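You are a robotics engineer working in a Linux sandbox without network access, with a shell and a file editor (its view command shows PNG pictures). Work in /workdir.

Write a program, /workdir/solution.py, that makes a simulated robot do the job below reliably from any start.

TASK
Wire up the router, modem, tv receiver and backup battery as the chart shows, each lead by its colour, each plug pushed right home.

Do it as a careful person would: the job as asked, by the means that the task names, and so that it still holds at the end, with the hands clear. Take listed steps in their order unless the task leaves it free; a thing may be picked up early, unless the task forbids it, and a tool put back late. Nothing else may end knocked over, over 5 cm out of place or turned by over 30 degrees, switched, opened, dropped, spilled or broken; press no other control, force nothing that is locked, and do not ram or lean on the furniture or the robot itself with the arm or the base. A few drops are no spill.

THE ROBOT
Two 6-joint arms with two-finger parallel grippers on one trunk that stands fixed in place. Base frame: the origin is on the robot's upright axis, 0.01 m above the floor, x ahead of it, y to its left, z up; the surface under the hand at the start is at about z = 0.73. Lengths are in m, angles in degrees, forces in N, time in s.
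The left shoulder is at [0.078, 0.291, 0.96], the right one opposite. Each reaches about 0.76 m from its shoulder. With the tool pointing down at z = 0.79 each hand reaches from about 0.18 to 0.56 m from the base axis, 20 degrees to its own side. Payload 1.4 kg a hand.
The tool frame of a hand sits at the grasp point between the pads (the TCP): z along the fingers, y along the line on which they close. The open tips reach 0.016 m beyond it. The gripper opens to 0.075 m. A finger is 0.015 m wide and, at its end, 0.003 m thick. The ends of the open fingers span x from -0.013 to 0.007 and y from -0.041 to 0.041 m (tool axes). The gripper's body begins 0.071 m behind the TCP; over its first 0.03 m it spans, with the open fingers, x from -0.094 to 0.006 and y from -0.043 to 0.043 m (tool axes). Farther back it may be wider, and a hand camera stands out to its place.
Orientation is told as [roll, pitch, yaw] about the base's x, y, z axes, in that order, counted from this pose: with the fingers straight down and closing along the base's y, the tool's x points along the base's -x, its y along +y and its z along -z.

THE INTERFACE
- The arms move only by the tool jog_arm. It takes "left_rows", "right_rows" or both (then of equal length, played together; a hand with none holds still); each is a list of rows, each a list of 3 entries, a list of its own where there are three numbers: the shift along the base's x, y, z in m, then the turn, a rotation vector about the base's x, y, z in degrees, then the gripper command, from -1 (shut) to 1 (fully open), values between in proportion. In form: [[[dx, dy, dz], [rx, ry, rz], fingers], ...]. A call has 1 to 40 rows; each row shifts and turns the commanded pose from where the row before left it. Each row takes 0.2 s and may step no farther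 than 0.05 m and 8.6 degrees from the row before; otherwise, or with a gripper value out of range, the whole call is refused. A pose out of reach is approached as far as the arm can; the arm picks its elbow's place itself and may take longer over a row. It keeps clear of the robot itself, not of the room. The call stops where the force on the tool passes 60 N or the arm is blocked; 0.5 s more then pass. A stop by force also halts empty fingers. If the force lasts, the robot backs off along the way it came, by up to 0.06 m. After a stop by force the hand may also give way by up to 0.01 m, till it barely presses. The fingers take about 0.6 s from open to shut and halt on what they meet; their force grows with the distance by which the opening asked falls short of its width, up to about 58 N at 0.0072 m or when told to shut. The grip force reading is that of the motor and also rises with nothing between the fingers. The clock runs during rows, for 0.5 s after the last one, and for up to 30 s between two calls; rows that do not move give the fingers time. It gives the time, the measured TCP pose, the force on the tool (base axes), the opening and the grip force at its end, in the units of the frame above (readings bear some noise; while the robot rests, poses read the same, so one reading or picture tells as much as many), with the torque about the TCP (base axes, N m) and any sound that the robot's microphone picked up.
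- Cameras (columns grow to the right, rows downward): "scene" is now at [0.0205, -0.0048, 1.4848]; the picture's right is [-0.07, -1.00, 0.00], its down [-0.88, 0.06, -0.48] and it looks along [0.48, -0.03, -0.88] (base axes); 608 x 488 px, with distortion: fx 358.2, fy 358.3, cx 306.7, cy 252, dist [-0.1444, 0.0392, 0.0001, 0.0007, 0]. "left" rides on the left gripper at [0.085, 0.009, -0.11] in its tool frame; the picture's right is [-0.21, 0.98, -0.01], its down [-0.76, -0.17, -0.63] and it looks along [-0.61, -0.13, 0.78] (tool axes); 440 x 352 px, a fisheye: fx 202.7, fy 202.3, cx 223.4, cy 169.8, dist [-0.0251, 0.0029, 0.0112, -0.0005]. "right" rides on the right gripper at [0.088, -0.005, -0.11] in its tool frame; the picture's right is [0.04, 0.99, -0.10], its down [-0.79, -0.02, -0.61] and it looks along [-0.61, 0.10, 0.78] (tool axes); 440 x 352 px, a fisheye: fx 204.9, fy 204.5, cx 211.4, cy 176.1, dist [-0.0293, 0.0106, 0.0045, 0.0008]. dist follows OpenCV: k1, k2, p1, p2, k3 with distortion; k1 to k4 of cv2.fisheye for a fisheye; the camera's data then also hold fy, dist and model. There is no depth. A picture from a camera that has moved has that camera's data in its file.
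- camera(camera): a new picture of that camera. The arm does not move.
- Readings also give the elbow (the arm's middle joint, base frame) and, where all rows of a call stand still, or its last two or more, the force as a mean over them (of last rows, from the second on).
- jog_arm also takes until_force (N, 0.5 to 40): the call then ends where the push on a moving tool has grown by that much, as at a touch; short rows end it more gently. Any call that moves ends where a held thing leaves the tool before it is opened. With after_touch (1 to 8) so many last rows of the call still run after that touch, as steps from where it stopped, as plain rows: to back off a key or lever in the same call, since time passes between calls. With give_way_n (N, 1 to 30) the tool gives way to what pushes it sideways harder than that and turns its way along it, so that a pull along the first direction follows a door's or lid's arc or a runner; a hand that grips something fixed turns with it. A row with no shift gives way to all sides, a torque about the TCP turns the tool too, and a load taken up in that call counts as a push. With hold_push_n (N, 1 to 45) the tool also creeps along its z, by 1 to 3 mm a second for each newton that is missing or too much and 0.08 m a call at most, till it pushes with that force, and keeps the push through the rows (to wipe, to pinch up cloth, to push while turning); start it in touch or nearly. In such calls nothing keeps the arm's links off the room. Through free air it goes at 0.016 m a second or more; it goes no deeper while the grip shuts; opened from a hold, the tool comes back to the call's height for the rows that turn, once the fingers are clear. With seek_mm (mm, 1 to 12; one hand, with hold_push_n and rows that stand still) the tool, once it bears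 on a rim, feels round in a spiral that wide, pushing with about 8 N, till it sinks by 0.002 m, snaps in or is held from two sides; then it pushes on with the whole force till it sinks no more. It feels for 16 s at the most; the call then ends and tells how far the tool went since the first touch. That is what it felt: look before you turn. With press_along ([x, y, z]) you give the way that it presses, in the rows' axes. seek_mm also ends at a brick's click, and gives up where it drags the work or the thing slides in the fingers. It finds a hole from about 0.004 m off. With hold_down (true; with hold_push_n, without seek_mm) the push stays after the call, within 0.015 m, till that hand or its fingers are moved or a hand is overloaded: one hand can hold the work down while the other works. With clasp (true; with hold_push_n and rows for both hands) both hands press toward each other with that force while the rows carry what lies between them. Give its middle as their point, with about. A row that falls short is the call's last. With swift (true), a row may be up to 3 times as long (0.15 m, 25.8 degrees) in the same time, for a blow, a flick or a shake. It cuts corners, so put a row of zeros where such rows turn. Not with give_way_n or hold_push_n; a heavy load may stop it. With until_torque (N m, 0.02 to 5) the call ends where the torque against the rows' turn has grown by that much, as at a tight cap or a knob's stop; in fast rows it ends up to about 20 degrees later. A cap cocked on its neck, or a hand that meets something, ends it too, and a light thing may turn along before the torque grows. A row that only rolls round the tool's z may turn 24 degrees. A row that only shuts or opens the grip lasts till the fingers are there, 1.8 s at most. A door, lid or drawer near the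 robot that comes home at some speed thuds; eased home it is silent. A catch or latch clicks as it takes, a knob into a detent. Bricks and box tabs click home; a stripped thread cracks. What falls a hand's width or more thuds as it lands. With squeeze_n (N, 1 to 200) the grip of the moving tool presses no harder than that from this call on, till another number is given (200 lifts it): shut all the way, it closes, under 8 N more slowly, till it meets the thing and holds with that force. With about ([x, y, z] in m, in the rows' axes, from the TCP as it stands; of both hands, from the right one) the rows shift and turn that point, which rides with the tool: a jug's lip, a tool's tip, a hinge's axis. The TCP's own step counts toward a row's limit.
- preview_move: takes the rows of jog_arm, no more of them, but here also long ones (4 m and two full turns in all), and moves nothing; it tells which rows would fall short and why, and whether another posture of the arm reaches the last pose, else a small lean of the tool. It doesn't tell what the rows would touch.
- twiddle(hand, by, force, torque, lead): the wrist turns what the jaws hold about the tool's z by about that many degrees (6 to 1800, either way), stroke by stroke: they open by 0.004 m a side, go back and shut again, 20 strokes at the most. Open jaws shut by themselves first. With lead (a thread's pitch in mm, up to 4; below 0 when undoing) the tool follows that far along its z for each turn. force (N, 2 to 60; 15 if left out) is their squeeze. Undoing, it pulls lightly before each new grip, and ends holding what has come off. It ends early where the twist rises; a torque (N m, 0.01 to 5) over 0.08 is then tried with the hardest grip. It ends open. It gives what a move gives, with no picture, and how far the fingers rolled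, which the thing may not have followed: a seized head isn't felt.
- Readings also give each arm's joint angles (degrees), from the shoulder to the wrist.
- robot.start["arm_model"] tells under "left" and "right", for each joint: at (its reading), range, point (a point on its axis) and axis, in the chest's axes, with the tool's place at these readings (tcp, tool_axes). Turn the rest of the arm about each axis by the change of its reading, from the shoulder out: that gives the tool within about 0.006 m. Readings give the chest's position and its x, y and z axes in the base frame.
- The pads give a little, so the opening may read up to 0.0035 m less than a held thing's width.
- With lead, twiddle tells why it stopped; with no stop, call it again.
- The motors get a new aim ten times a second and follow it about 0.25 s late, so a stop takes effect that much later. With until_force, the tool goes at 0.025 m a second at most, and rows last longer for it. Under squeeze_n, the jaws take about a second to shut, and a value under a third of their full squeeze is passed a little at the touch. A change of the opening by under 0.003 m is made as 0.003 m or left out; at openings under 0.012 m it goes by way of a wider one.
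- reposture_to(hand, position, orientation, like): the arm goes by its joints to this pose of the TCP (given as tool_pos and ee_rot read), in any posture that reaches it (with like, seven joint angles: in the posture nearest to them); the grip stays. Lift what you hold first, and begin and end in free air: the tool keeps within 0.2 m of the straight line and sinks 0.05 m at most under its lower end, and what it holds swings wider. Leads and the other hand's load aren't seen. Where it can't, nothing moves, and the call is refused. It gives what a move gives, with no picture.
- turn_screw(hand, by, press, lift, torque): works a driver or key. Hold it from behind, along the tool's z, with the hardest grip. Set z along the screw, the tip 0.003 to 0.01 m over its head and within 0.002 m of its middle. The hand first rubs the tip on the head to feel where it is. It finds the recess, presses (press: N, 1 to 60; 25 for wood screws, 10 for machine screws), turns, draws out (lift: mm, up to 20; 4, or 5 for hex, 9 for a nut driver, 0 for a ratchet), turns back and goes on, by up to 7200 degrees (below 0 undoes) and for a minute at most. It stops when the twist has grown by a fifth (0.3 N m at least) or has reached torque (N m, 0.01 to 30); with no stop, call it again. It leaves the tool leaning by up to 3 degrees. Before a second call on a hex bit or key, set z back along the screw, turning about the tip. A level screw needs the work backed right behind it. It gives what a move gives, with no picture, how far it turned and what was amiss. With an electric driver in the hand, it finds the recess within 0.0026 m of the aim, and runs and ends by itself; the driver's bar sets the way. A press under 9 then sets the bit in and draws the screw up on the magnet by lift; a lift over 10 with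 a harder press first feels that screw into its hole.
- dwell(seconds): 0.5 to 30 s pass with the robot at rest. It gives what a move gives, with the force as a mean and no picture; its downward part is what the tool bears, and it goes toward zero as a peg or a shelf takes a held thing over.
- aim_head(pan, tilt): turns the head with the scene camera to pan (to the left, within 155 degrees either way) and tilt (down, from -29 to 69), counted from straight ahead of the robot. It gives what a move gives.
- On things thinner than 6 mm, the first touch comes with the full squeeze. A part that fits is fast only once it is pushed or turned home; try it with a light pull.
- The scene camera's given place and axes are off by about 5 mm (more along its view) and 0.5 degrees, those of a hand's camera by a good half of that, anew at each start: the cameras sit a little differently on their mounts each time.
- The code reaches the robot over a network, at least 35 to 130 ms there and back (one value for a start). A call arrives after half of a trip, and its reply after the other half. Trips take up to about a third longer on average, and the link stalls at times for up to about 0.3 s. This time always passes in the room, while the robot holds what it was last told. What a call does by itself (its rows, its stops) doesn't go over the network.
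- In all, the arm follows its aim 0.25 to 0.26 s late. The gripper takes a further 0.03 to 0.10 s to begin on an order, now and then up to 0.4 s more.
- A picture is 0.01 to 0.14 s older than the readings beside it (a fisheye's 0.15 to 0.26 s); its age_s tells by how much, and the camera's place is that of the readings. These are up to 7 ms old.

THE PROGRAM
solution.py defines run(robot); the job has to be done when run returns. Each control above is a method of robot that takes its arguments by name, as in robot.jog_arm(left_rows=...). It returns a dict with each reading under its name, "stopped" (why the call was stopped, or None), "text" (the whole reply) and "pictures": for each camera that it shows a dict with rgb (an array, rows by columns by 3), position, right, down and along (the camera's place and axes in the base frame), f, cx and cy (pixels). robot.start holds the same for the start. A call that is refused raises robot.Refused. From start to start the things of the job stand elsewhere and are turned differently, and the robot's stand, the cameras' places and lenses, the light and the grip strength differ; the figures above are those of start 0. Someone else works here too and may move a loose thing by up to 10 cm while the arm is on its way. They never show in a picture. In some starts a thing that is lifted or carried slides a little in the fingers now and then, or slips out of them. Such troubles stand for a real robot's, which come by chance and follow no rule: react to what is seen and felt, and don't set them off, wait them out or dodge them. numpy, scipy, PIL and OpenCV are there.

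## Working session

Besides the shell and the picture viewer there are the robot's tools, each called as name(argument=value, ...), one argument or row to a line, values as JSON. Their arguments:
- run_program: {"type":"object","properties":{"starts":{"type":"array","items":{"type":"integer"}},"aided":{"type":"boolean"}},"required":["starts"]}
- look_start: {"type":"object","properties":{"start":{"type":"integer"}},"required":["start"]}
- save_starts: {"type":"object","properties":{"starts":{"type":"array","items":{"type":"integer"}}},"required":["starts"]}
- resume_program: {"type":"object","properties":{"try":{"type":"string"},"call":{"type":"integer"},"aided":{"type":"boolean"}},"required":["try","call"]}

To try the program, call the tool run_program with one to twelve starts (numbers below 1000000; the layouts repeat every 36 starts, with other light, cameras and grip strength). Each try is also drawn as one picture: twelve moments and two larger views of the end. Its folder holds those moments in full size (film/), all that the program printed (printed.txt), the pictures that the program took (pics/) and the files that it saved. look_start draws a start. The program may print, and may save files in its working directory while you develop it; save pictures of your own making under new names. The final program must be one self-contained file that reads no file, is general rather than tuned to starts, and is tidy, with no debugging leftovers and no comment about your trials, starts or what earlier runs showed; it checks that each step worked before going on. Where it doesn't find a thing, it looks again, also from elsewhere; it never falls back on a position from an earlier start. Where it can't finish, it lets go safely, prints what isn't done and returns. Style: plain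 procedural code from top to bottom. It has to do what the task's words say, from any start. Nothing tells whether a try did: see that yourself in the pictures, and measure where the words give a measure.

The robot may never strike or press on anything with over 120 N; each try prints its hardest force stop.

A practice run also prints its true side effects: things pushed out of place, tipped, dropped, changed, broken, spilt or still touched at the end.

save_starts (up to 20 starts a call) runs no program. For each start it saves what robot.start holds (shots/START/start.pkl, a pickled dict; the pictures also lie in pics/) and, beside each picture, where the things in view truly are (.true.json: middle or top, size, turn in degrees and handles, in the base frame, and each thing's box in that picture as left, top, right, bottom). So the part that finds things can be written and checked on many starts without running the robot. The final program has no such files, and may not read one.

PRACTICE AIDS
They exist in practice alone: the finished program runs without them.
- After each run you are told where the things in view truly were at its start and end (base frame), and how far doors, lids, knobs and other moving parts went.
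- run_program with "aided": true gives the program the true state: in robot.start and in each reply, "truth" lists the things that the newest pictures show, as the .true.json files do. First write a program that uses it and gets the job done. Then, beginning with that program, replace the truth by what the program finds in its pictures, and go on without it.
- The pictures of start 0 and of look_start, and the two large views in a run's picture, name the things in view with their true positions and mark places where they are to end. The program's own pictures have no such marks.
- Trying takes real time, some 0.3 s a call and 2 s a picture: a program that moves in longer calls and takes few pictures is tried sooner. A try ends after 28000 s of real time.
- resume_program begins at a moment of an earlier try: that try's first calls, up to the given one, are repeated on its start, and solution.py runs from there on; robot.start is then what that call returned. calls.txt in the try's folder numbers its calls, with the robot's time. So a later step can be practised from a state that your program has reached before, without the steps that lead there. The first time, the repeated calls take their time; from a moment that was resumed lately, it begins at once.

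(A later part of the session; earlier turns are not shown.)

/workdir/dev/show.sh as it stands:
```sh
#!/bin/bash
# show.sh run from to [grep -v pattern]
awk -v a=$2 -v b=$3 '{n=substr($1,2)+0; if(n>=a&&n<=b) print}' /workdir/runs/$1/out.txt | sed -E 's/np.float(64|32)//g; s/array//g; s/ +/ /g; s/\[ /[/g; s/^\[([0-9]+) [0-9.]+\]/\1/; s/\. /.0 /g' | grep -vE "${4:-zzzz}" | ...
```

```bash
cd /workdir/dev; ls; cat sm.sh; ./sm.sh 048_start70 | head -150
```

```text
a.py
all.py
base0.py
base1.py
bk.py
blk.py
build.py
d1.py
d2.py
d3.py
d4.py
d5.py
d6.py
d7.py
d8.py
d9.py
e1.py
e2.py
e3.py
e4.py
ed.py
ev.py
ev0.txt
ev2.py
ev3.py
f1.py
f2.py
far.py
far2.py
geo.py
h1.py
h2.py
h3.py
heads.py
held_016.pkl
hs.py
hv.py
ins.py
k1.py
k2.py
k3.py
k4.py
k5.py
kin.py
kin0.py
l1.py
l2.py
last.sh
lf.py
lib.py
lib0.py
m1.py
m2.py
m3.py
marks0.py
mont.py
mounts016.pkl
nb.py
ny.py
old_40_plugs.py
ov.py
p1.py
p2.py
pd.py
pe.pkl
pe.py
rd.py
sat.py
show.sh
sm.sh
src
src016
src018
src024
src030
src037
src042
st.py
t1.py
t2.py
tf.py
tips.py
tk.py
tk2.py
tl.py
tn.py
tv.py
wrap.py
wt.py
x1.py
x2.py
x3.py
x4.py
x5.py
x6.py
x7.py
x8.py
x9.py
xa.py
xc.py
xh.py
xn.py
xp.py
xq.py
xr.py
zs.py
#!/bin/bash
for r in "$@"; do echo "== $r"; grep -E '\] +(NEXT|FETCH|PULLED|TURN|out at|lay at|IN|AGAIN|STOPPED|heard [^s]|Trace|HAUL)' /workdir/runs/$r/out.txt | sed -E 's/np.float(64|32)//g; s/array//g; s/ +/ /g; s/\[ /[/g; s/^\[([0-9]+) [0-9.]+\]/\1/; s/\.([] ])/\1/g; s/([0-9]{2})\.[0-9]+/\1/g; s/(BACKUP |TV )//; s/ IN True.*/ IN/; s/network/net/; s/STOPPED.*out of reach.*/OOR/; s/STOPPED.*blocked.*/BLK/; s/NEXT //; s/ to (BATT|ROUT|RECE|MODE)[A-Z]+ / >\1./; s/ cost/ c/; s/ at / /' | cut -c1-${W:-90} | awk '/>|TURN|HAUL|FETCH/{printf "\n%s",$0;next}{$1="";printf ";%s",$0}END{print ""}'; done
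== 048_start70

34 TURN green [-88 186] 113 ('right', -3, 15, 40); out [-60 -72] -53 h 267 c 1.3
50 green round [-50 6] -34 0.82 L 85 >BATT.9 V 1; IN
81 green round [-44 8] 61 0.82 L 77 >ROUT.POWER 0; BLK; IN
133 FETCH yellow [-102 -252] 157 0.64 ('right', -3, 15, 0.0); lay [-193 -200] from 218 to 220
145 TURN yellow [-160 -223] 154 ('right', -3, 15, 20); out [-60 -282] -68 h 351 c 2.2
158 yellow net [-24 -188] 5 0.78 L 126 >ROUT.WAN 2; IN
185 yellow net [-144 -56] 15 0.8 L 84 >MODE.LAN 0; lay [-147 -75] from -30 to -60
199 yellow net [-102 -92] -15 0.78 L 84 >MODE.LAN 1; IN
230 TURN red [-154 245] -148 ('left', -3, 15, 40); out [-60 86] -77 h 367 c 1.9
244 red flat [-80 176] -81 0.82 L 121 >RECE.POWER 1; IN
275 red round [-70 82] 9 0.79 L 37 >RECE.POWER 0; lay [-124 125] from 7 to 50
288 red round [-96 148] 47 0.79 L 41 >RECE.POWER 1; IN
316 TURN blue [-181 431] 149 ('left', -3, 15, 50); out [-60 167] 34 h 275 c 2.1
329 blue net [-74 142] 41 0.76 L 84 >RECE.LAN 1; lay [-147 125] from 26 to 40
341 blue net [-100 168] 50 0.83 L 82 >RECE.LAN 2; IN
367 blue net [-58 134] -20 0.83 L 75 >ROUT.LAN 0; IN
396 FETCH black [32 -429] 158 0.74 ('right', -3, 33, 0.0); lay [-193 -375] from 182 to 180
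408 black round [30 -352] 47 0.8 L 79 >MODE.POWER 1; BLK; BLK; IN
450 black None [-223 -228] 173 0 L 39 >BATT.12 V 0
450 HAUL True ('right', 0.03, ((0.5386918735520904), ([-0.17, -0.37, 0 ]), (0.349065850398
483 black None [-225 -304] 158 0 L 46 >BATT.12 V 1
483 HAUL True ('right', 0.03, ((0.5386918735520904), ([-0.17, -0.37, 0 ]), (0.349065850398
515 black None [-226 -280] 163 0 L 42 >BATT.12 V 2
515 HAUL True ('right', 0.03, ((0.5389813861446835), ([-0.17, -0.37, 0 ]), (0.349065850398
546 black None [-223 -282] 170 0 L 41 >BATT.12 V 3
546 HAUL True ('right', 0.04, ((0.5389813861446835), ([-0.17, -0.37, 0 ]), (0.349065850398
580 black None [-222 -294] 160 0 L 44 >BATT.12 V 4
580 HAUL True ('right', 0.03, ((0.5388366303874852), ([-0.17, -0.37, 0 ]), (0.349065850398
612 black None [-222 -274] 178 0 L 40 >BATT.12 V 5
612 HAUL True ('right', 0.05, ((0.5388366303874852), ([-0.17, -0.37, 0 ]), (0.349065850398
646 black None [-222 -287] 160 0 L 43 >BATT.12 V 6
646 HAUL True ('right', 0.05, ((0.5386918735520904), ([-0.17, -0.37, 0 ]), (0.349065850398
657 black None [-222 -287] 160 0 L 43 >BATT.12 V 7
657 HAUL True ('right', 0.07, ((0.5388366303874852), ([-0.17, -0.37, 0 ]), (0.349065850398
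668 black None [-222 -286] 160 0 L 43 >BATT.12 V 8
668 HAUL True ('right', 0.09, ((0.5386918735520904), ([-0.17, -0.37, 0 ]), (0.349065850398
679 black None [-222 -287] 158 0 L 42 >BATT.12 V 9
679 HAUL True ('right', 0.05, ((0.5386918735520904), ([-0.17, -0.37, 0 ]), (0.349065850398
690 black None [-222 -287] 160 0 L 42 >BATT.12 V 10
690 HAUL True ('right', 0.11, ((0.5385471156385243), ([-0.17, -0.37, 0 ]), (0.349065850398
701 black None [-222 -287] 160 0 L 43 >BATT.12 V 11
701 HAUL True ('right', 0.07, ((0.5386918735520904), ([-0.17, -0.37, 0 ]), (0.349065850398
712 black None [-222 -287] 163 0 L 43 >BATT.12 V 12
712 HAUL True ('right', 0.13, ((0.5387401443767531), ([-0.17, -0.37, 0 ]), (0.349065850398
723 black None [-222 -286] 160 0 L 43 >BATT.12 V 13
723 HAUL True ('right', 0.03, ((0.5388848820281309), ([-0.17, -0.37, 0 ]), (0.349065850398
754 black None [-225 -267] 175 0 L 40 >BATT.12 V 14
754 HAUL True ('right', 0.03, ((0.5387401443767531), ([-0.17, -0.37, 0 ]), (0.349065850398
787 black None [-224 -282] 162 0 L 43 >BATT.12 V 15
787 HAUL True ('right', 0.03, ((0.5388848820281309), ([-0.17, -0.37, 0 ]), (0.349065850398
818 black None [-224 -263] 173 0 L 40 >BATT.12 V 16
818 HAUL True ('right', 0.06, ((0.5387401443767531), ([-0.17, -0.37, 0 ]), (0.349065850398
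851 black None [-222 -279] 168 0 L 42 >BATT.12 V 17
851 HAUL True ('right', 0.04, ((0.5387112089755683), ([-0.17, -0.37, 0 ]), (0.349065850398
862 black None [-221 -278] 162 0 L 42 >BATT.12 V 18
862 HAUL True ('right', 0.08, ((0.5387112089755683), ([-0.17, -0.37, 0 ]), (0.349065850398
873 black None [-222 -279] 165 0 L 42 >BATT.12 V 19
873 HAUL True ('right', 0.14, ((0.5388848820281309), ([-0.17, -0.37, 0 ]), (0.349065850398
884 black None [-221 -278] 162 0 L 42 >BATT.12 V 20
884 HAUL True ('right', 0.04, ((0.5390296186016319), ([-0.17, -0.37, 0 ]), (0.349065850398
895 black None [-221 -278] 162 0 L 42 >BATT.12 V 21
895 HAUL True ('right', 0.1, ((0.5388559491633635), ([-0.17, -0.37, 0 ]), (0.3490658503988
927 black None [-224 -265] 175 0 L 41 >BATT.12 V 22
927 HAUL True ('right', 0.08, ((0.5388848820281309), ([-0.17, -0.37, 0 ]), (0.349065850398
961 black None [-222 -278] 170 0 L 41 >BATT.12 V 23
961 HAUL True ('right', 0.06, ((0.5388848820281309), ([-0.17, -0.37, 0 ]), (0.349065850398
972 black None [-222 -277] 167 0 L 41 >BATT.12 V 24
972 HAUL True ('right', 0.06, ((0.5390296186016319), ([-0.17, -0.37, 0 ]), (0.349065850398
983 black None [-222 -278] 168 0 L 41 >BATT.12 V 25
983 HAUL True ('right', 0.12, ((0.5388848820281309), ([-0.17, -0.37, 0 ]), (0.349065850398
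994 black None [-222 -278] 168 0 L 41 >BATT.12 V 26
994 HAUL True ('right', 0.08, ((0.5390006882733249), ([-0.17, -0.37, 0 ]), (0.349065850398
```

```bash
cd /workdir/dev; wc src/*; cat src/70_main.py
```

```text
   140    637   4956 src/10_head.py
   175   1397  10197 src/20_row.py
   402   2582  19789 src/30_arm.py
   318   2394  17813 src/40_plugs.py
    47    331   2712 src/45_chart.py
   268   1998  14530 src/50_handling.py
   153   1371   9867 src/55_turning.py
   235   1706  12257 src/60_insert.py
   155    992   7879 src/70_main.py
  1893  13408 100000 total
# ---------------------------------------------------------------- the job

# How many grips are made in all, and on one lead before the others get their turn.
ROUNDS, ROUNDS_AT_A_TIME = 100, 30


def survey(job):
    """Finds the boxes and reads the chart, turning the head if need be; tells whether both were made out."""
    pan, tilt = job.state["head pan, tilt"]
    for left, up in ((0, 0), (0, 0), (0, 5), (8, 0), (-8, 0), (0, -5), (14, 8), (-14, 8)):
        if left or up:
            take_in(job, job.robot.aim_head(pan=pan + left, tilt=min(tilt - up, 68)))
        picture = look(job, "scene")
        row = find_row(picture)
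        chart = row and read_chart(picture, row[1])
        if chart:
            job.row, camera, job.size = row
            job.head = camera  # DEV
            job.pan, job.base_by_head = job.state["head pan, tilt"][0], camera @ inverse(told_camera(picture))
            job.colours, job.chart = chart[0], np.array([chart[1].min(0) - 0.01, chart[1].max(0) + 0.01])
            return True
    return False


def list_sockets(job):
    """The sockets from left to right, each with its lead's colour and the hands that can push a plug into it."""
    sockets = []
    for box in BOXES:
        for label, kind, y in box[8]:
            place, colour = on_box(box, [0, y, SOCKET_Z], job.size), job.colours[len(sockets)]
            play = {hand: leeway(job, hand, tool_for(place - [0.022, 0, 0.005], 0, TILT)) for hand in SIDE}
            hands = [hand for hand in sorted(SIDE, key=lambda hand: -play[hand]) if play[hand] >= min(8 * DEG, max(play.values()))]
            sockets.append(SimpleNamespace(name=f"{box[0]} {label}", kind=kind, place=place, hands=hands, colour=colour,
                                           filled=False, home=False, pushes=0))
    for socket, other in permutations(sockets, 2):
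        if socket.colour == other.colour:
            socket.side, socket.span = np.sign(socket.place[1] - other.place[1]), abs(socket.place[1] - other.place[1])
    return sockets


def next_lead(job, colours):
    """The colour to go on with: from the middle of the table outward, so that each lead is laid over the others."""
    def cost(colour):
        found, ends = job.scene.maps[colour] > 0.4, [socket for socket in job.sockets if socket.colour == colour]
        out = abs(np.median(job.scene.grid[found, 1])) if found.any() else 1
        return (0 if colour in job.rounds else 0.2 + out - 0.3 * ends[0].span) + job.rounds.count(colour) // ROUNDS_AT_A_TIME

    return min(sorted(colours), key=cost)


def next_end(job, ends):
    """The end of a lead to go on with, and its socket: one at the table's edge comes first; the strands are to part, not to cross."""
    options = []
    for end, socket in product(ends, job.sockets):
        if socket.colour == end.colour and not socket.filled:
            end.socket = socket
            cost = 0 if final_grip(job, end) else 2 + 0.4 * min((grip.cost for grip in carrying_grips(job, end)), default=20)
            if not end.other.seated:
                left = (end.path[:12].mean(0) - end.other.path[:12].mean(0)) @ direction(hairpin_of(job, ends).heading + np.pi / 2)
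                parting = (socket.place - end.other.place)[1] * socket.side
                cost += 3 * (left * socket.side < 0) + 8 * abs(parting - 0.13) + (end.kind != socket.kind)
                cost += 12 * (end.other.at_edge and len(job.tried[end.colour]) < 4)
            options.append((cost, end, socket))
    _, end, socket = min(options, key=itemgetter(0))
    whole_turns = 2 * np.pi * round((socket.side * 45 * DEG - end.ways[:28].mean() + np.pi) / (2 * np.pi))
    end.socket, end.heading, end.ways = socket, end.heading + whole_turns, end.ways + whole_turns
    return end


def needs_turning(job, pin):
    """Whether a loose lead points away from the boxes, has a plug out of reach, or has given trouble as it lies."""
    tries = len(job.tried[pin.colour]) % 5
    hands = {hand for socket in job.sockets if socket.colour == pin.colour for hand in socket.hands}
    within_reach = [any(can_stand(job, hand, tool_for(end.place, end.heading, TILT), filled(job)) for hand in hands) and bool(end.kind)
                    for end in pin.ends]
    return abs(pin.heading) > 110 * DEG or sum(within_reach) < 2 - (tries > 0) or tries == 4 or any(end.hangs for end in pin.ends)


def handle(job, end):
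    """Takes an end and plugs it in if it sits right in the hand for that; else lays it down to be taken better."""
    tried = job.tried[end.colour]
    count, grip = len(tried), approach(job, end)
    held = grip is not None and take(job, grip)
    if held and grip.final:
        kinds = {socket.kind for socket in job.sockets if socket.colour == end.colour and not socket.filled}
        misfit, kind = min((abs(held_width(job, grip.hand) - PLUGS[kind][0]), kind) for kind in kinds)
        if misfit < 1.1:
            set_kind(job, end, kind)
            if grip.hand in end.socket.hands and plug_in(job, end, grip):
                return tried.clear()
    if held:
        lay_down(job, grip, *plan_laying(job, end, grip)[1:])
    if len(tried) == count:
        tried.append((grip.spot if grip else end).place)


def lay_out(job, ends):
    """Fetches a loose lead or turns it round, if it needs that; tells whether either was tried."""
    pin = hairpin_of(job, ends)
    return needs_turning(job, pin) and (fetch(job, pin) or turn_lead(job, pin))


def work_on(job, colour):
    """Does the next thing that a lead needs, and sees to any plug that has not snapped in or has come loose."""
    job.rounds.append(colour)
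    ends, tried = find_lead(job, colour), job.tried[colour]
    if not ends:
        job.lost.add(colour)
        return
    if len(ends) == 1 or not lay_out(job, ends):
        end = next_end(job, ends)
        note("NEXT", end.colour, end.kind, (end.place[:2] / MM).round(), round(end.heading / DEG), round(end.score, 2), "L", len(end.path), "to", end.socket.name, len(job.tried[end.colour]))  # DEV
        if end.other.seated and (end.hangs or len(tried) % 10 == 4):
            haul_in(job, end)
        elif end.other.seated and len(tried) % 10 == 8:
            tried.append(end.other.place)
            pull_out(job, next(socket for socket in filled(job) if socket.colour == colour))
        else:
            handle(job, end)
    mend(job, colour, ends[0].place)


def wire_up(job):
    """Plugs in one plug after another, looking at the table anew before each grip and once more at the end."""
    job.lost, job.rounds = getattr(job, "lost", set()), getattr(job, "rounds", [c for c in job.tried if job.tried[c]])  # DEV
    for _ in range(ROUNDS):
        job.scene = head_view(job)
        colours = {socket.colour for socket in job.sockets if not socket.filled} - job.lost
        if colours:
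            work_on(job, next_lead(job, colours))
        elif not any([push_again(job, socket) for socket in filled(job) if not shows_lead(job, socket)]):
            return


def run(robot):
    if "_SNAP" in globals(): return finish(resume(robot))  # DEV
    job = begin(robot)
    for hand in SIDE:
        park(job, hand)
    if not survey(job):
        print("Not done: the boxes and the chart could not be made out, so no lead is plugged in.")
        return
    for hand in SIDE:
        calibrate(job, hand)
        park(job, hand)
    job.sockets, job.tried, job.lost, job.rounds = list_sockets(job), {colour: [] for colour in job.colours}, set(), []
    note("size", job.size, ["".join(h[0] for h in s.hands) for s in job.sockets])  # DEV
    finish(job)  # DEV
def finish(job):  # DEV
    wire_up(job)
    for hand in SIDE:
        park(job, hand)
    for socket in job.sockets:
        if not socket.home:
            print(f"Not done: the {socket.colour} lead is not {'pushed home in' if socket.filled else 'plugged into'} {socket.name}.")
```

```bash
cd /workdir/dev; cat src/55_turning.py; W=150 ./show.sh 048_start70 394 520 | head -120
```

```text
# ---------------------------------------------------------------- turning a whole lead round

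# Shares of the way across and of the way up. A lead is peeled off in an arc, and drawn out on a slope that keeps it taut.
PEELING = [(0, 0), (0.03, 0.17), (0.13, 0.4), (0.3, 0.64), (0.5, 0.83), (0.75, 0.95), (1, 1)]
DRAWING = [(0, 0), (0.02, 0.1), (0.2, 0.3), (0.4, 0.5), (0.6, 0.68), (0.8, 0.85), (1, 1)]


def stretch_to(job, places):
    """How far out from the nearer shoulder some places lie."""
    return np.min([np.linalg.norm((carry(job.row, places) - shoulder_of(hand))[..., :2], axis=-1) for hand in SIDE], axis=0)


def plan_fetching(job, pin, grip):
    """The best way to lay down an end of a far lead, so that the lead's bend follows into easy reach."""
    shifts = LAY_PLACES - grip.spot.place * [1, 1, 0]
    mouths, free = pin.mouth + shifts, free_room(job, pin.colour, [end.path for end in pin.ends])
    cost = 30 * np.maximum(stretch_to(job, pin.bend + 0.8 * shifts) - 0.5, 0) + 60 * np.maximum(-0.18 - mouths[:, 0], 0)
    cost += 10 * abs(shifts @ direction(pin.heading + np.pi / 2)) + 1.5 * np.clip(1 - value_at(job.scene, free, mouths) / 0.04, 0, 1) ** 2
    return cheapest(job, grip, cost[:, None] + 2 * abs(wrapped(LAY_HEADINGS - grip.spot.heading - grip.turned)))


def fetch(job, pin):
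    """Draws a lead nearer by one of its ends if its bend lies too far out; tells whether that was tried."""
    tried = job.tried[pin.colour]
    if stretch_to(job, pin.bend) < 0.615 or max(end.place[0] for end in pin.ends) < -0.12 or len(tried) % 4 == 3:
        return False
    grips = [grip for end in pin.ends for grip in carrying_grips(job, end)]
    grip = min(grips, default=None, key=lambda grip: grip.cost + plan_fetching(job, pin, grip)[0])
    note("FETCH", pin.colour, (pin.mouth[:2] / MM).round(), round(pin.heading / DEG), round(stretch_to(job, pin.bend), 2), grip and (grip.hand, round(grip.turned), round(grip.tilt / DEG), grip.back))  # DEV
    if grip:
        tried.append(grip.spot.place)
        if look_closer(job, grip) and take(job, grip):
            lay_down(job, grip, *plan_fetching(job, pin, grip)[1:])
    return grip is not None


def plan_turning(job, pin, grip):
    """The best way to lay out a lead that hangs from this grip: its plugs free, near their sockets and headed that way."""
    spot, sockets = grip.spot, [socket for socket in job.sockets if socket.colour == pin.colour]
    headings = wrapped(pin.heading + LAY_HEADINGS - spot.heading - grip.turned)
    ahead, left = direction(headings), direction(headings + np.pi / 2)
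    along, across, _ = (pin.bend - spot.place) @ rot_z(pin.heading)
    bends = LAY_PLACES[:, None] + along * ahead + across * left
    mouths = bends + (pin.half - 0.033) * ahead
    last_down = LAY_PLACES[:, None] + (pin.half - abs(pin.half - spot.back) - 0.04) * ahead

    free = free_room(job, pin.colour, [end.path for end in pin.ends])
    cost = 1.2 * abs(headings) + 15 * abs(mouths[..., 0] + 0.095) + 40 * np.maximum(TABLE_X[0] + 0.03 - bends[..., 0], 0)
    cost += 30 * np.maximum(-0.105 - last_down[..., 0], 0) + 100 * np.maximum(abs(mouths[..., 1]) - 0.52, 0)
    for x, y in product((-0.03, 0, 0.025), (-0.022, 0.022)):
        cost += 2.5 * np.clip(1 - value_at(job.scene, free, mouths + x * ahead + y * left) / 0.04, 0, 1) ** 2
    cost += 8 * np.min([abs(socket.place[1] - socket.side * 0.09 - mouths[..., 1]) for socket in sockets], axis=0)
    cost += 3 * abs(np.mean([socket.place[1] for socket in sockets]) - mouths[..., 1])
    for socket, stray in product(sockets, (-30, -15, 0, 15, 30)):
        cost += 0.5 * ~ready_for(job, socket, mouths, headings + stray * DEG)
    return cheapest(job, grip, cost)


def turning_grip(job, pin):
    """The best grip to hang a lead from: as near to its bend as a hand can get."""
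    options = []
    for end, strand in zip(pin.ends, pin.strands):
        for spot in spots_along(job, end, strand):
            sight = as_seen(job.scene, spot.place) + direction(spot.heading) * np.array([[-0.01], [0], [0.01]])
            cost = 25 * max(abs(pin.half - spot.back), 0.03) + 1.5 * times_near(spot.place, job.tried[pin.colour], 15 * MM)
            cost += 10 * crowding(spot, -12, 12) + 4 * (value_at(job.scene, job.scene.maps[pin.colour], sight).mean() < 0.2)
            cost += 3 * max(abs(wrapped(spot.heading - pin.heading)) - 25 * DEG, 0)
            options += [(cost + tilt / 20, spot, tilt) for tilt in LEAD_TILTS[:2] if on_table(spot.place, 8 * MM)]
    grips = []
    for hand, reverse in product(SIDE, (False, True)):
        found = ((cost, grip_on(job, hand, spot, reverse, tilt * DEG, 4 * MM)) for cost, spot, tilt in sorted(options, key=itemgetter(0)))
        found = ((cost, grip) for cost, grip in found if can_stand(job, hand, grip_pose(grip, 6 * MM), filled(job)))
        grips += [(cost + plan_turning(job, pin, grip)[0], grip) for cost, grip in islice(found, 4)]
    return min(grips, key=itemgetter(0), default=(0, None))[1]


def sweep(job, grip, low, high, heading, shares):
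    """Stances for a held lead from a low place to a high one, at these shares of the way across and of the way up."""
    places = low + (high - low) * np.array(shares)[:, [0, 0, 1]]
    limits, tilts = np.linspace(135, 105, len(places)) * DEG, np.linspace(grip.tilt, 12 * DEG, len(places))
    return np.c_[places, np.clip([heading - bearing(job, grip.hand, place) for place in places], -limits, limits), tilts]


def swing_over(job, grip, top, landing, place, heading):
    """Peels a held lead off the table up to a top, turns it on the way to a landing, draws it out down to a place and lets go."""
    hand = grip.hand
    up = sweep(job, grip, stance_of(tool_now(job, hand))[0], top, grip.spot.heading + grip.turned, PEELING)
    down = sweep(job, grip, place, landing, heading, DRAWING)[::-1]
    move(job, hand, *poses_through(job, hand, [*up, down[0]]), stride=0.03)
    if not move(job, hand, *poses_through(job, hand, [stance_from(job, hand, tool_now(job, hand)), *down[1:]]), stride=0.025):
        here = stance_from(job, hand, tool_now(job, hand))
        move(job, hand, *poses_through(job, hand, [here, [-0.1, here[1], 0.005, 0.8 * here[3], 10 * DEG]]))
    let_go(job, hand)


def turn_lead(job, pin):
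    """Hangs a lead up by its bend, turns it round in the air and lays it out in front of its sockets; tells whether that was tried."""
    grip = turning_grip(job, pin)
    if grip is None:
        return False
    job.tried[pin.colour].append(grip.spot.place)
    note("TURN", pin.colour, (pin.mouth[:2] / MM).round(), round(pin.heading / DEG), grip and (grip.hand, round(grip.turned), round(grip.tilt / DEG), round((pin.half - grip.spot.back) / MM)))  # DEV
    if look_closer(job, grip) and take(job, grip):
        _, place, heading = plan_turning(job, pin, grip)
        ahead = direction(pin.heading + heading - grip.spot.heading - grip.turned)
        height = min(pin.half + 0.8 * abs(pin.half - grip.spot.back) + 0.025, 0.4)
        landing = np.clip(place + ahead * (height - 0.02) + [0, 0, height], [-1, -0.54, 0], [-0.06, 0.54, 1])
        note("  out at", landing[:2] / MM, round(np.arctan2(ahead[1], ahead[0]) / DEG), "h", round(height / MM), "cost", round(_, 1))  # DEV
        swing_over(job, grip, [-0.08, np.clip(pin.mouth[1], -0.45, 0.45), height], landing, place, heading)
    return True


def plan_hauling(job, end, grip):
    """The best place and heading to draw a lead to, with a good half of it between the fingers and its seated end."""
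    start, seated = grip.spot.place * [1, 1, 0], end.other.place * [1, 1, 0]
    ways = np.linspace(start, LAY_PLACES, 20)
    cost = 60 * abs(np.linalg.norm(LAY_PLACES - seated, axis=1) - half_length(job, end.colour) - (0.03 if end.hangs else -0.02))
    cost += 8 * (value_at(job.scene, free_room(job, end.colour, [end.path]), ways) < 6 * MM).mean(0)
    cost += 2 * (end.socket.side * (LAY_PLACES - seated)[:, 1] > 0) + 10 * abs(LAY_PLACES[:, 0] + 0.17)
    x, y, _ = (seated - LAY_PLACES).T[..., None]
    askew = LAY_HEADINGS - (np.arctan2(y, x) / 2 if end.hangs else np.arctan2(y, x) + grip.turned + end.socket.side * 30 * DEG)
    return cheapest(job, grip, cost[:, None] + 3 * abs(wrapped(askew)))


def comb(job, grip, place, heading):
    """Slides the fingers over the table to a place while a lead runs through them, and picks it up there; tells whether it is held."""
    hand, spot = grip.hand, grip.spot
    touch_down(job, grip)
    set_fingers(job, hand, 13 * MM)
    for x, y, yaw in np.linspace([*spot.place[:2], spot.heading + grip.turned], [*place[:2], heading], 14)[1:]:
        ease(job, hand, tool_for([x, y, stance_of(tool_now(job, hand))[0][2] - 2.5 * MM], yaw, grip.tilt), stride=0.01)
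    spot.place, spot.heading = stance_of(tool_now(job, hand))[0], heading - grip.turned
    if pinch(job, grip):
        return True
    let_go(job, hand)
    return False


def haul_in(job, end):
    """Hangs up the free half of a lead whose other end is seated, so that it comes up and untwists, and lays it out anew."""
    half = half_length(job, end.colour)
    grips = carrying_grips(job, end, 0 if end.hangs else half - 0.05)
    grip = min(grips, default=None, key=lambda grip: grip.cost + plan_hauling(job, end, grip)[0])
    job.tried[end.colour].append(grip.spot.place if grip else end.place)
    note("  HAUL", end.hangs, grip and (grip.hand, grip.back, plan_hauling(job, end, grip)))  # DEV
    if grip and look_closer(job, grip):
        _, place, heading = plan_hauling(job, end, grip)
        if comb(job, grip, place, heading) if end.hangs else take(job, grip):
            place = grip.spot.place if end.hangs else place
            top = np.array([-0.06, end.other.place[1], min(np.linalg.norm(place - end.other.place) - 0.01, half + 0.01)])
            swing_over(job, grip, top, top, place, heading)


396 FETCH black [32.0 -429.] 158 0.74 ('right', -3, 33, 0.0)
398 see round [13.5 -461.5] -178 score 0.8 crowd 0.0
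400 down: floor -1.8 miss [3.83 1.41 0.02] F[1.9 -0.2 -3.5] w23.9 T[0.616, -0.387, 0.754] 107.0 90
401 shut: width 12.3 ahead 7.9 z -1.8 F[2.0 -0.2 -3.6] w11.4 T[0.616, -0.388, 0.754] 108.0 90
402 lay at [-193.0 -375.] from 182 to 180
403 laid F[2.7 -0.1 -4.1] w11.0 T[0.395, -0.358, 0.754] 104.0 90
408 NEXT black round [30.0 -352.] 47 0.8 L 79 to MODEM POWER 1
408 grip ('right', 'FINAL -0')
410 see round [30.0 -354.2] 47 score 0.89 crowd 0.0
412 down: floor -1.9 miss [3.39 0.43 0.0 ] F[1.4 0.5 -2.5] w23.2 T[0.6, -0.281, 0.754] -28.0 90
415 down: floor -2.4 miss [2.02 0.32 0.01] F[2.1 0.7 -4.5] w23.2 T[0.6, -0.281, 0.754] -28.0 90
416 shut: width 12.3 ahead 12.9 z -2.3 F[2.5 0.5 -4.8] w11.4 T[0.597, -0.279, 0.754] -26.0 90
419 sight [0.36 -0.05 -0.09 -0.16 -1.79 -0.03] nose [-10.32 -0.49 6.78] F[2.3 0.4 -3.2] w11.0 T[0.501, -0.157, 0.783] -74.0 90
424 touch [1.3 -1.5 -2.3]
425 light [3.0 0.0 -0.5]
426 push 6 0 0 [3.6 -2.5 -0.7 -0.3 0.5 -0.2] 9 F[8.2 0.2 -2.9] w11.0 T[0.515, -0.153, 0.776] -75.0 92
427 push 10 0 0 [3.8 0.9 0.1 0.2 0.4 0.7] 14 F[12.0 2.1 -2.8] w11.0 T[0.515, -0.152, 0.776] -75.0 92
428 push 13 -4 0 [6.1 -3.2 0.5 -0.7 -3.6 -0.5] 16 F[11.1 -1.6 2.5] w11.0 T[0.517, -0.152, 0.775] -76.0 96
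429 push 10 -1 0 [5.6 -2.6 -0.5 -0.1 -0.8 0.2] 12 F[10.8 0.1 -2.0 ] w11.0 T[0.517, -0.152, 0.776] -75.0 93
430 push 15 0 0 [5.3 -3.3 -0.7 -0.1 0.4 -0.2] 18 F[15.0 0.4 -2.1] w11.0 T[0.517, -0.152, 0.776] -75.0 92
431 push 18 -1 0 [6.5 -3.7 -0.4 -0.1 -0.5 0.0 ] 24 F[19.2 0.1 -1.8] w11.0 T[0.518, -0.152, 0.776] -75.0 93
432 push 20 0 0 [5.6 -3.5 -1.4 -0.1 0.7 0.0 ] 25 F[19.9 0.4 -2.1] w11.0 T[0.518, -0.152, 0.776] -75.0 92
433 push 21 4 0 [5.7 -3.7 -1.4 -0.3 3.8 0.0 ] 25 F[20.3 0.6 -2.9] w11.0 T[0.518, -0.152, 0.777] -75.0 89
434 STOPPED right stopped in row 2 (right hand): the arm was blocked; the commanded pose is now the measured one {}
434 push 22 2 2 [6.5 -1.4 -0.3 -0.2 3.1 2.3] 0 F[0.0 0.0 0.] w11.0 T[0.517, -0.153, 0.777] -73.0 89
435 STOPPED right stopped in row 16 (right hand): the arm was blocked; the commanded pose is now the measured one {}
435 push 23 -1 -2 [6.3 -1.7 -0.1 -0.2 -0.1 -1.9] 0 F[0.0 0.0 0.] w11.0 T[0.517, -0.152, 0.776] -77.0 92
436 push 24 -3 0 [6.7 -3.7 -0.5 0.1 -3.1 -0.1] 26 F[20.6 -0.1 0.6] w11.0 T[0.518, -0.152, 0.775] -75.0 95
437 heard snap
437 push 25 1 0 [10.4 -4.0 -1.5 0.2 1.4 -0.1] 25 F[20.0 0.0 -1.4] w11.0 T[0.522, -0.151, 0.776] -75.0 91
439 rest [12.5 -2.5 -0.5] F[-0.1 -0.1 0.9] w11.0 T[0.522, -0.151, 0.776] -75.0 91
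439 IN True MODEM POWER black round right off [3.0 -2.5 -0.5]
450 NEXT black None [-223.0 -228.] 173 0 L 39 to BACKUP BATTERY 12 V 0
450 HAUL True ('right', 0.03, ((0.5386918735520904), ([-0.17, -0.37, 0.0 ]), (0.3490658503988659)))
452 see lead [-193.1 -224.3] -178 score 1.0 crowd 0.0
469 shut: width 3.9 ahead -0.5 z 4.7 F[-2.8 -3.8 -1.0 ] w3.0 T[0.296, -0.311, 0.689] 110.0 16
483 NEXT black None [-225.0 -304.] 158 0 L 46 to BACKUP BATTERY 12 V 1
483 HAUL True ('right', 0.03, ((0.5386918735520904), ([-0.17, -0.37, 0.0 ]), (0.3490658503988659)))
485 see lead [-190.4 -299.4] 174 score 1.0 crowd 0.0
503 shut: width 0.9 ahead -0.3 z 0.8 F[1.4 -5.1 -5.3] w0.0 T[0.291, -0.278, 0.625] 62.0 12
515 NEXT black None [-226.0 -280.] 163 0 L 42 to BACKUP BATTERY 12 V 2
515 HAUL True ('right', 0.03, ((0.5389813861446835), ([-0.17, -0.37, 0.0 ]), (0.3490658503988659)))
517 see lead [-196.2 -274.9] -176 score 0.99 crowd 0.0
```

```bash
cd /workdir/dev; export OMP_NUM_THREADS=1; cat hs.py; rm -f /tmp/m.png; python3 hs.py 048_start70 390-520
```

```text
from lib import *
from geo import *
import sys
ims=[]
for a in sys.argv[1:]:
    if '_' in a: r=a;L=load(r);continue
    lo,hi=(a.split('-')*2)[:2]
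    for i,pic in pics(L,'scene'):
        if not int(lo)<=i<=int(hi) or L[i][3] is None or 'head' not in L[i][3]: continue
        job=jobat(L,i);c=.0026
        g=np.stack(np.meshgrid(np.arange(.2,-.32,-c),np.arange(.6,-.6,-c),[.006],indexing='ij'),-1)[:,:,0]
        im=sample(pic['rgb'],project(pic,job.head,g));im=np.uint8(np.clip(im*(150/np.median(im)),0,255));cv2.putText(im,r[9:]+':'+str(i),(3,14),0,.5,(255,0,255));ims.append(np.pad(im,((1,1),(1,1),(0,0))))
n=min(4,len(ims));ims+=[ims[0]*0]*(-len(ims)%n)
save('/tmp/m.png',np.vstack([np.hstack(ims[i:i+n]) for i in range(0,len(ims),n)]))
```

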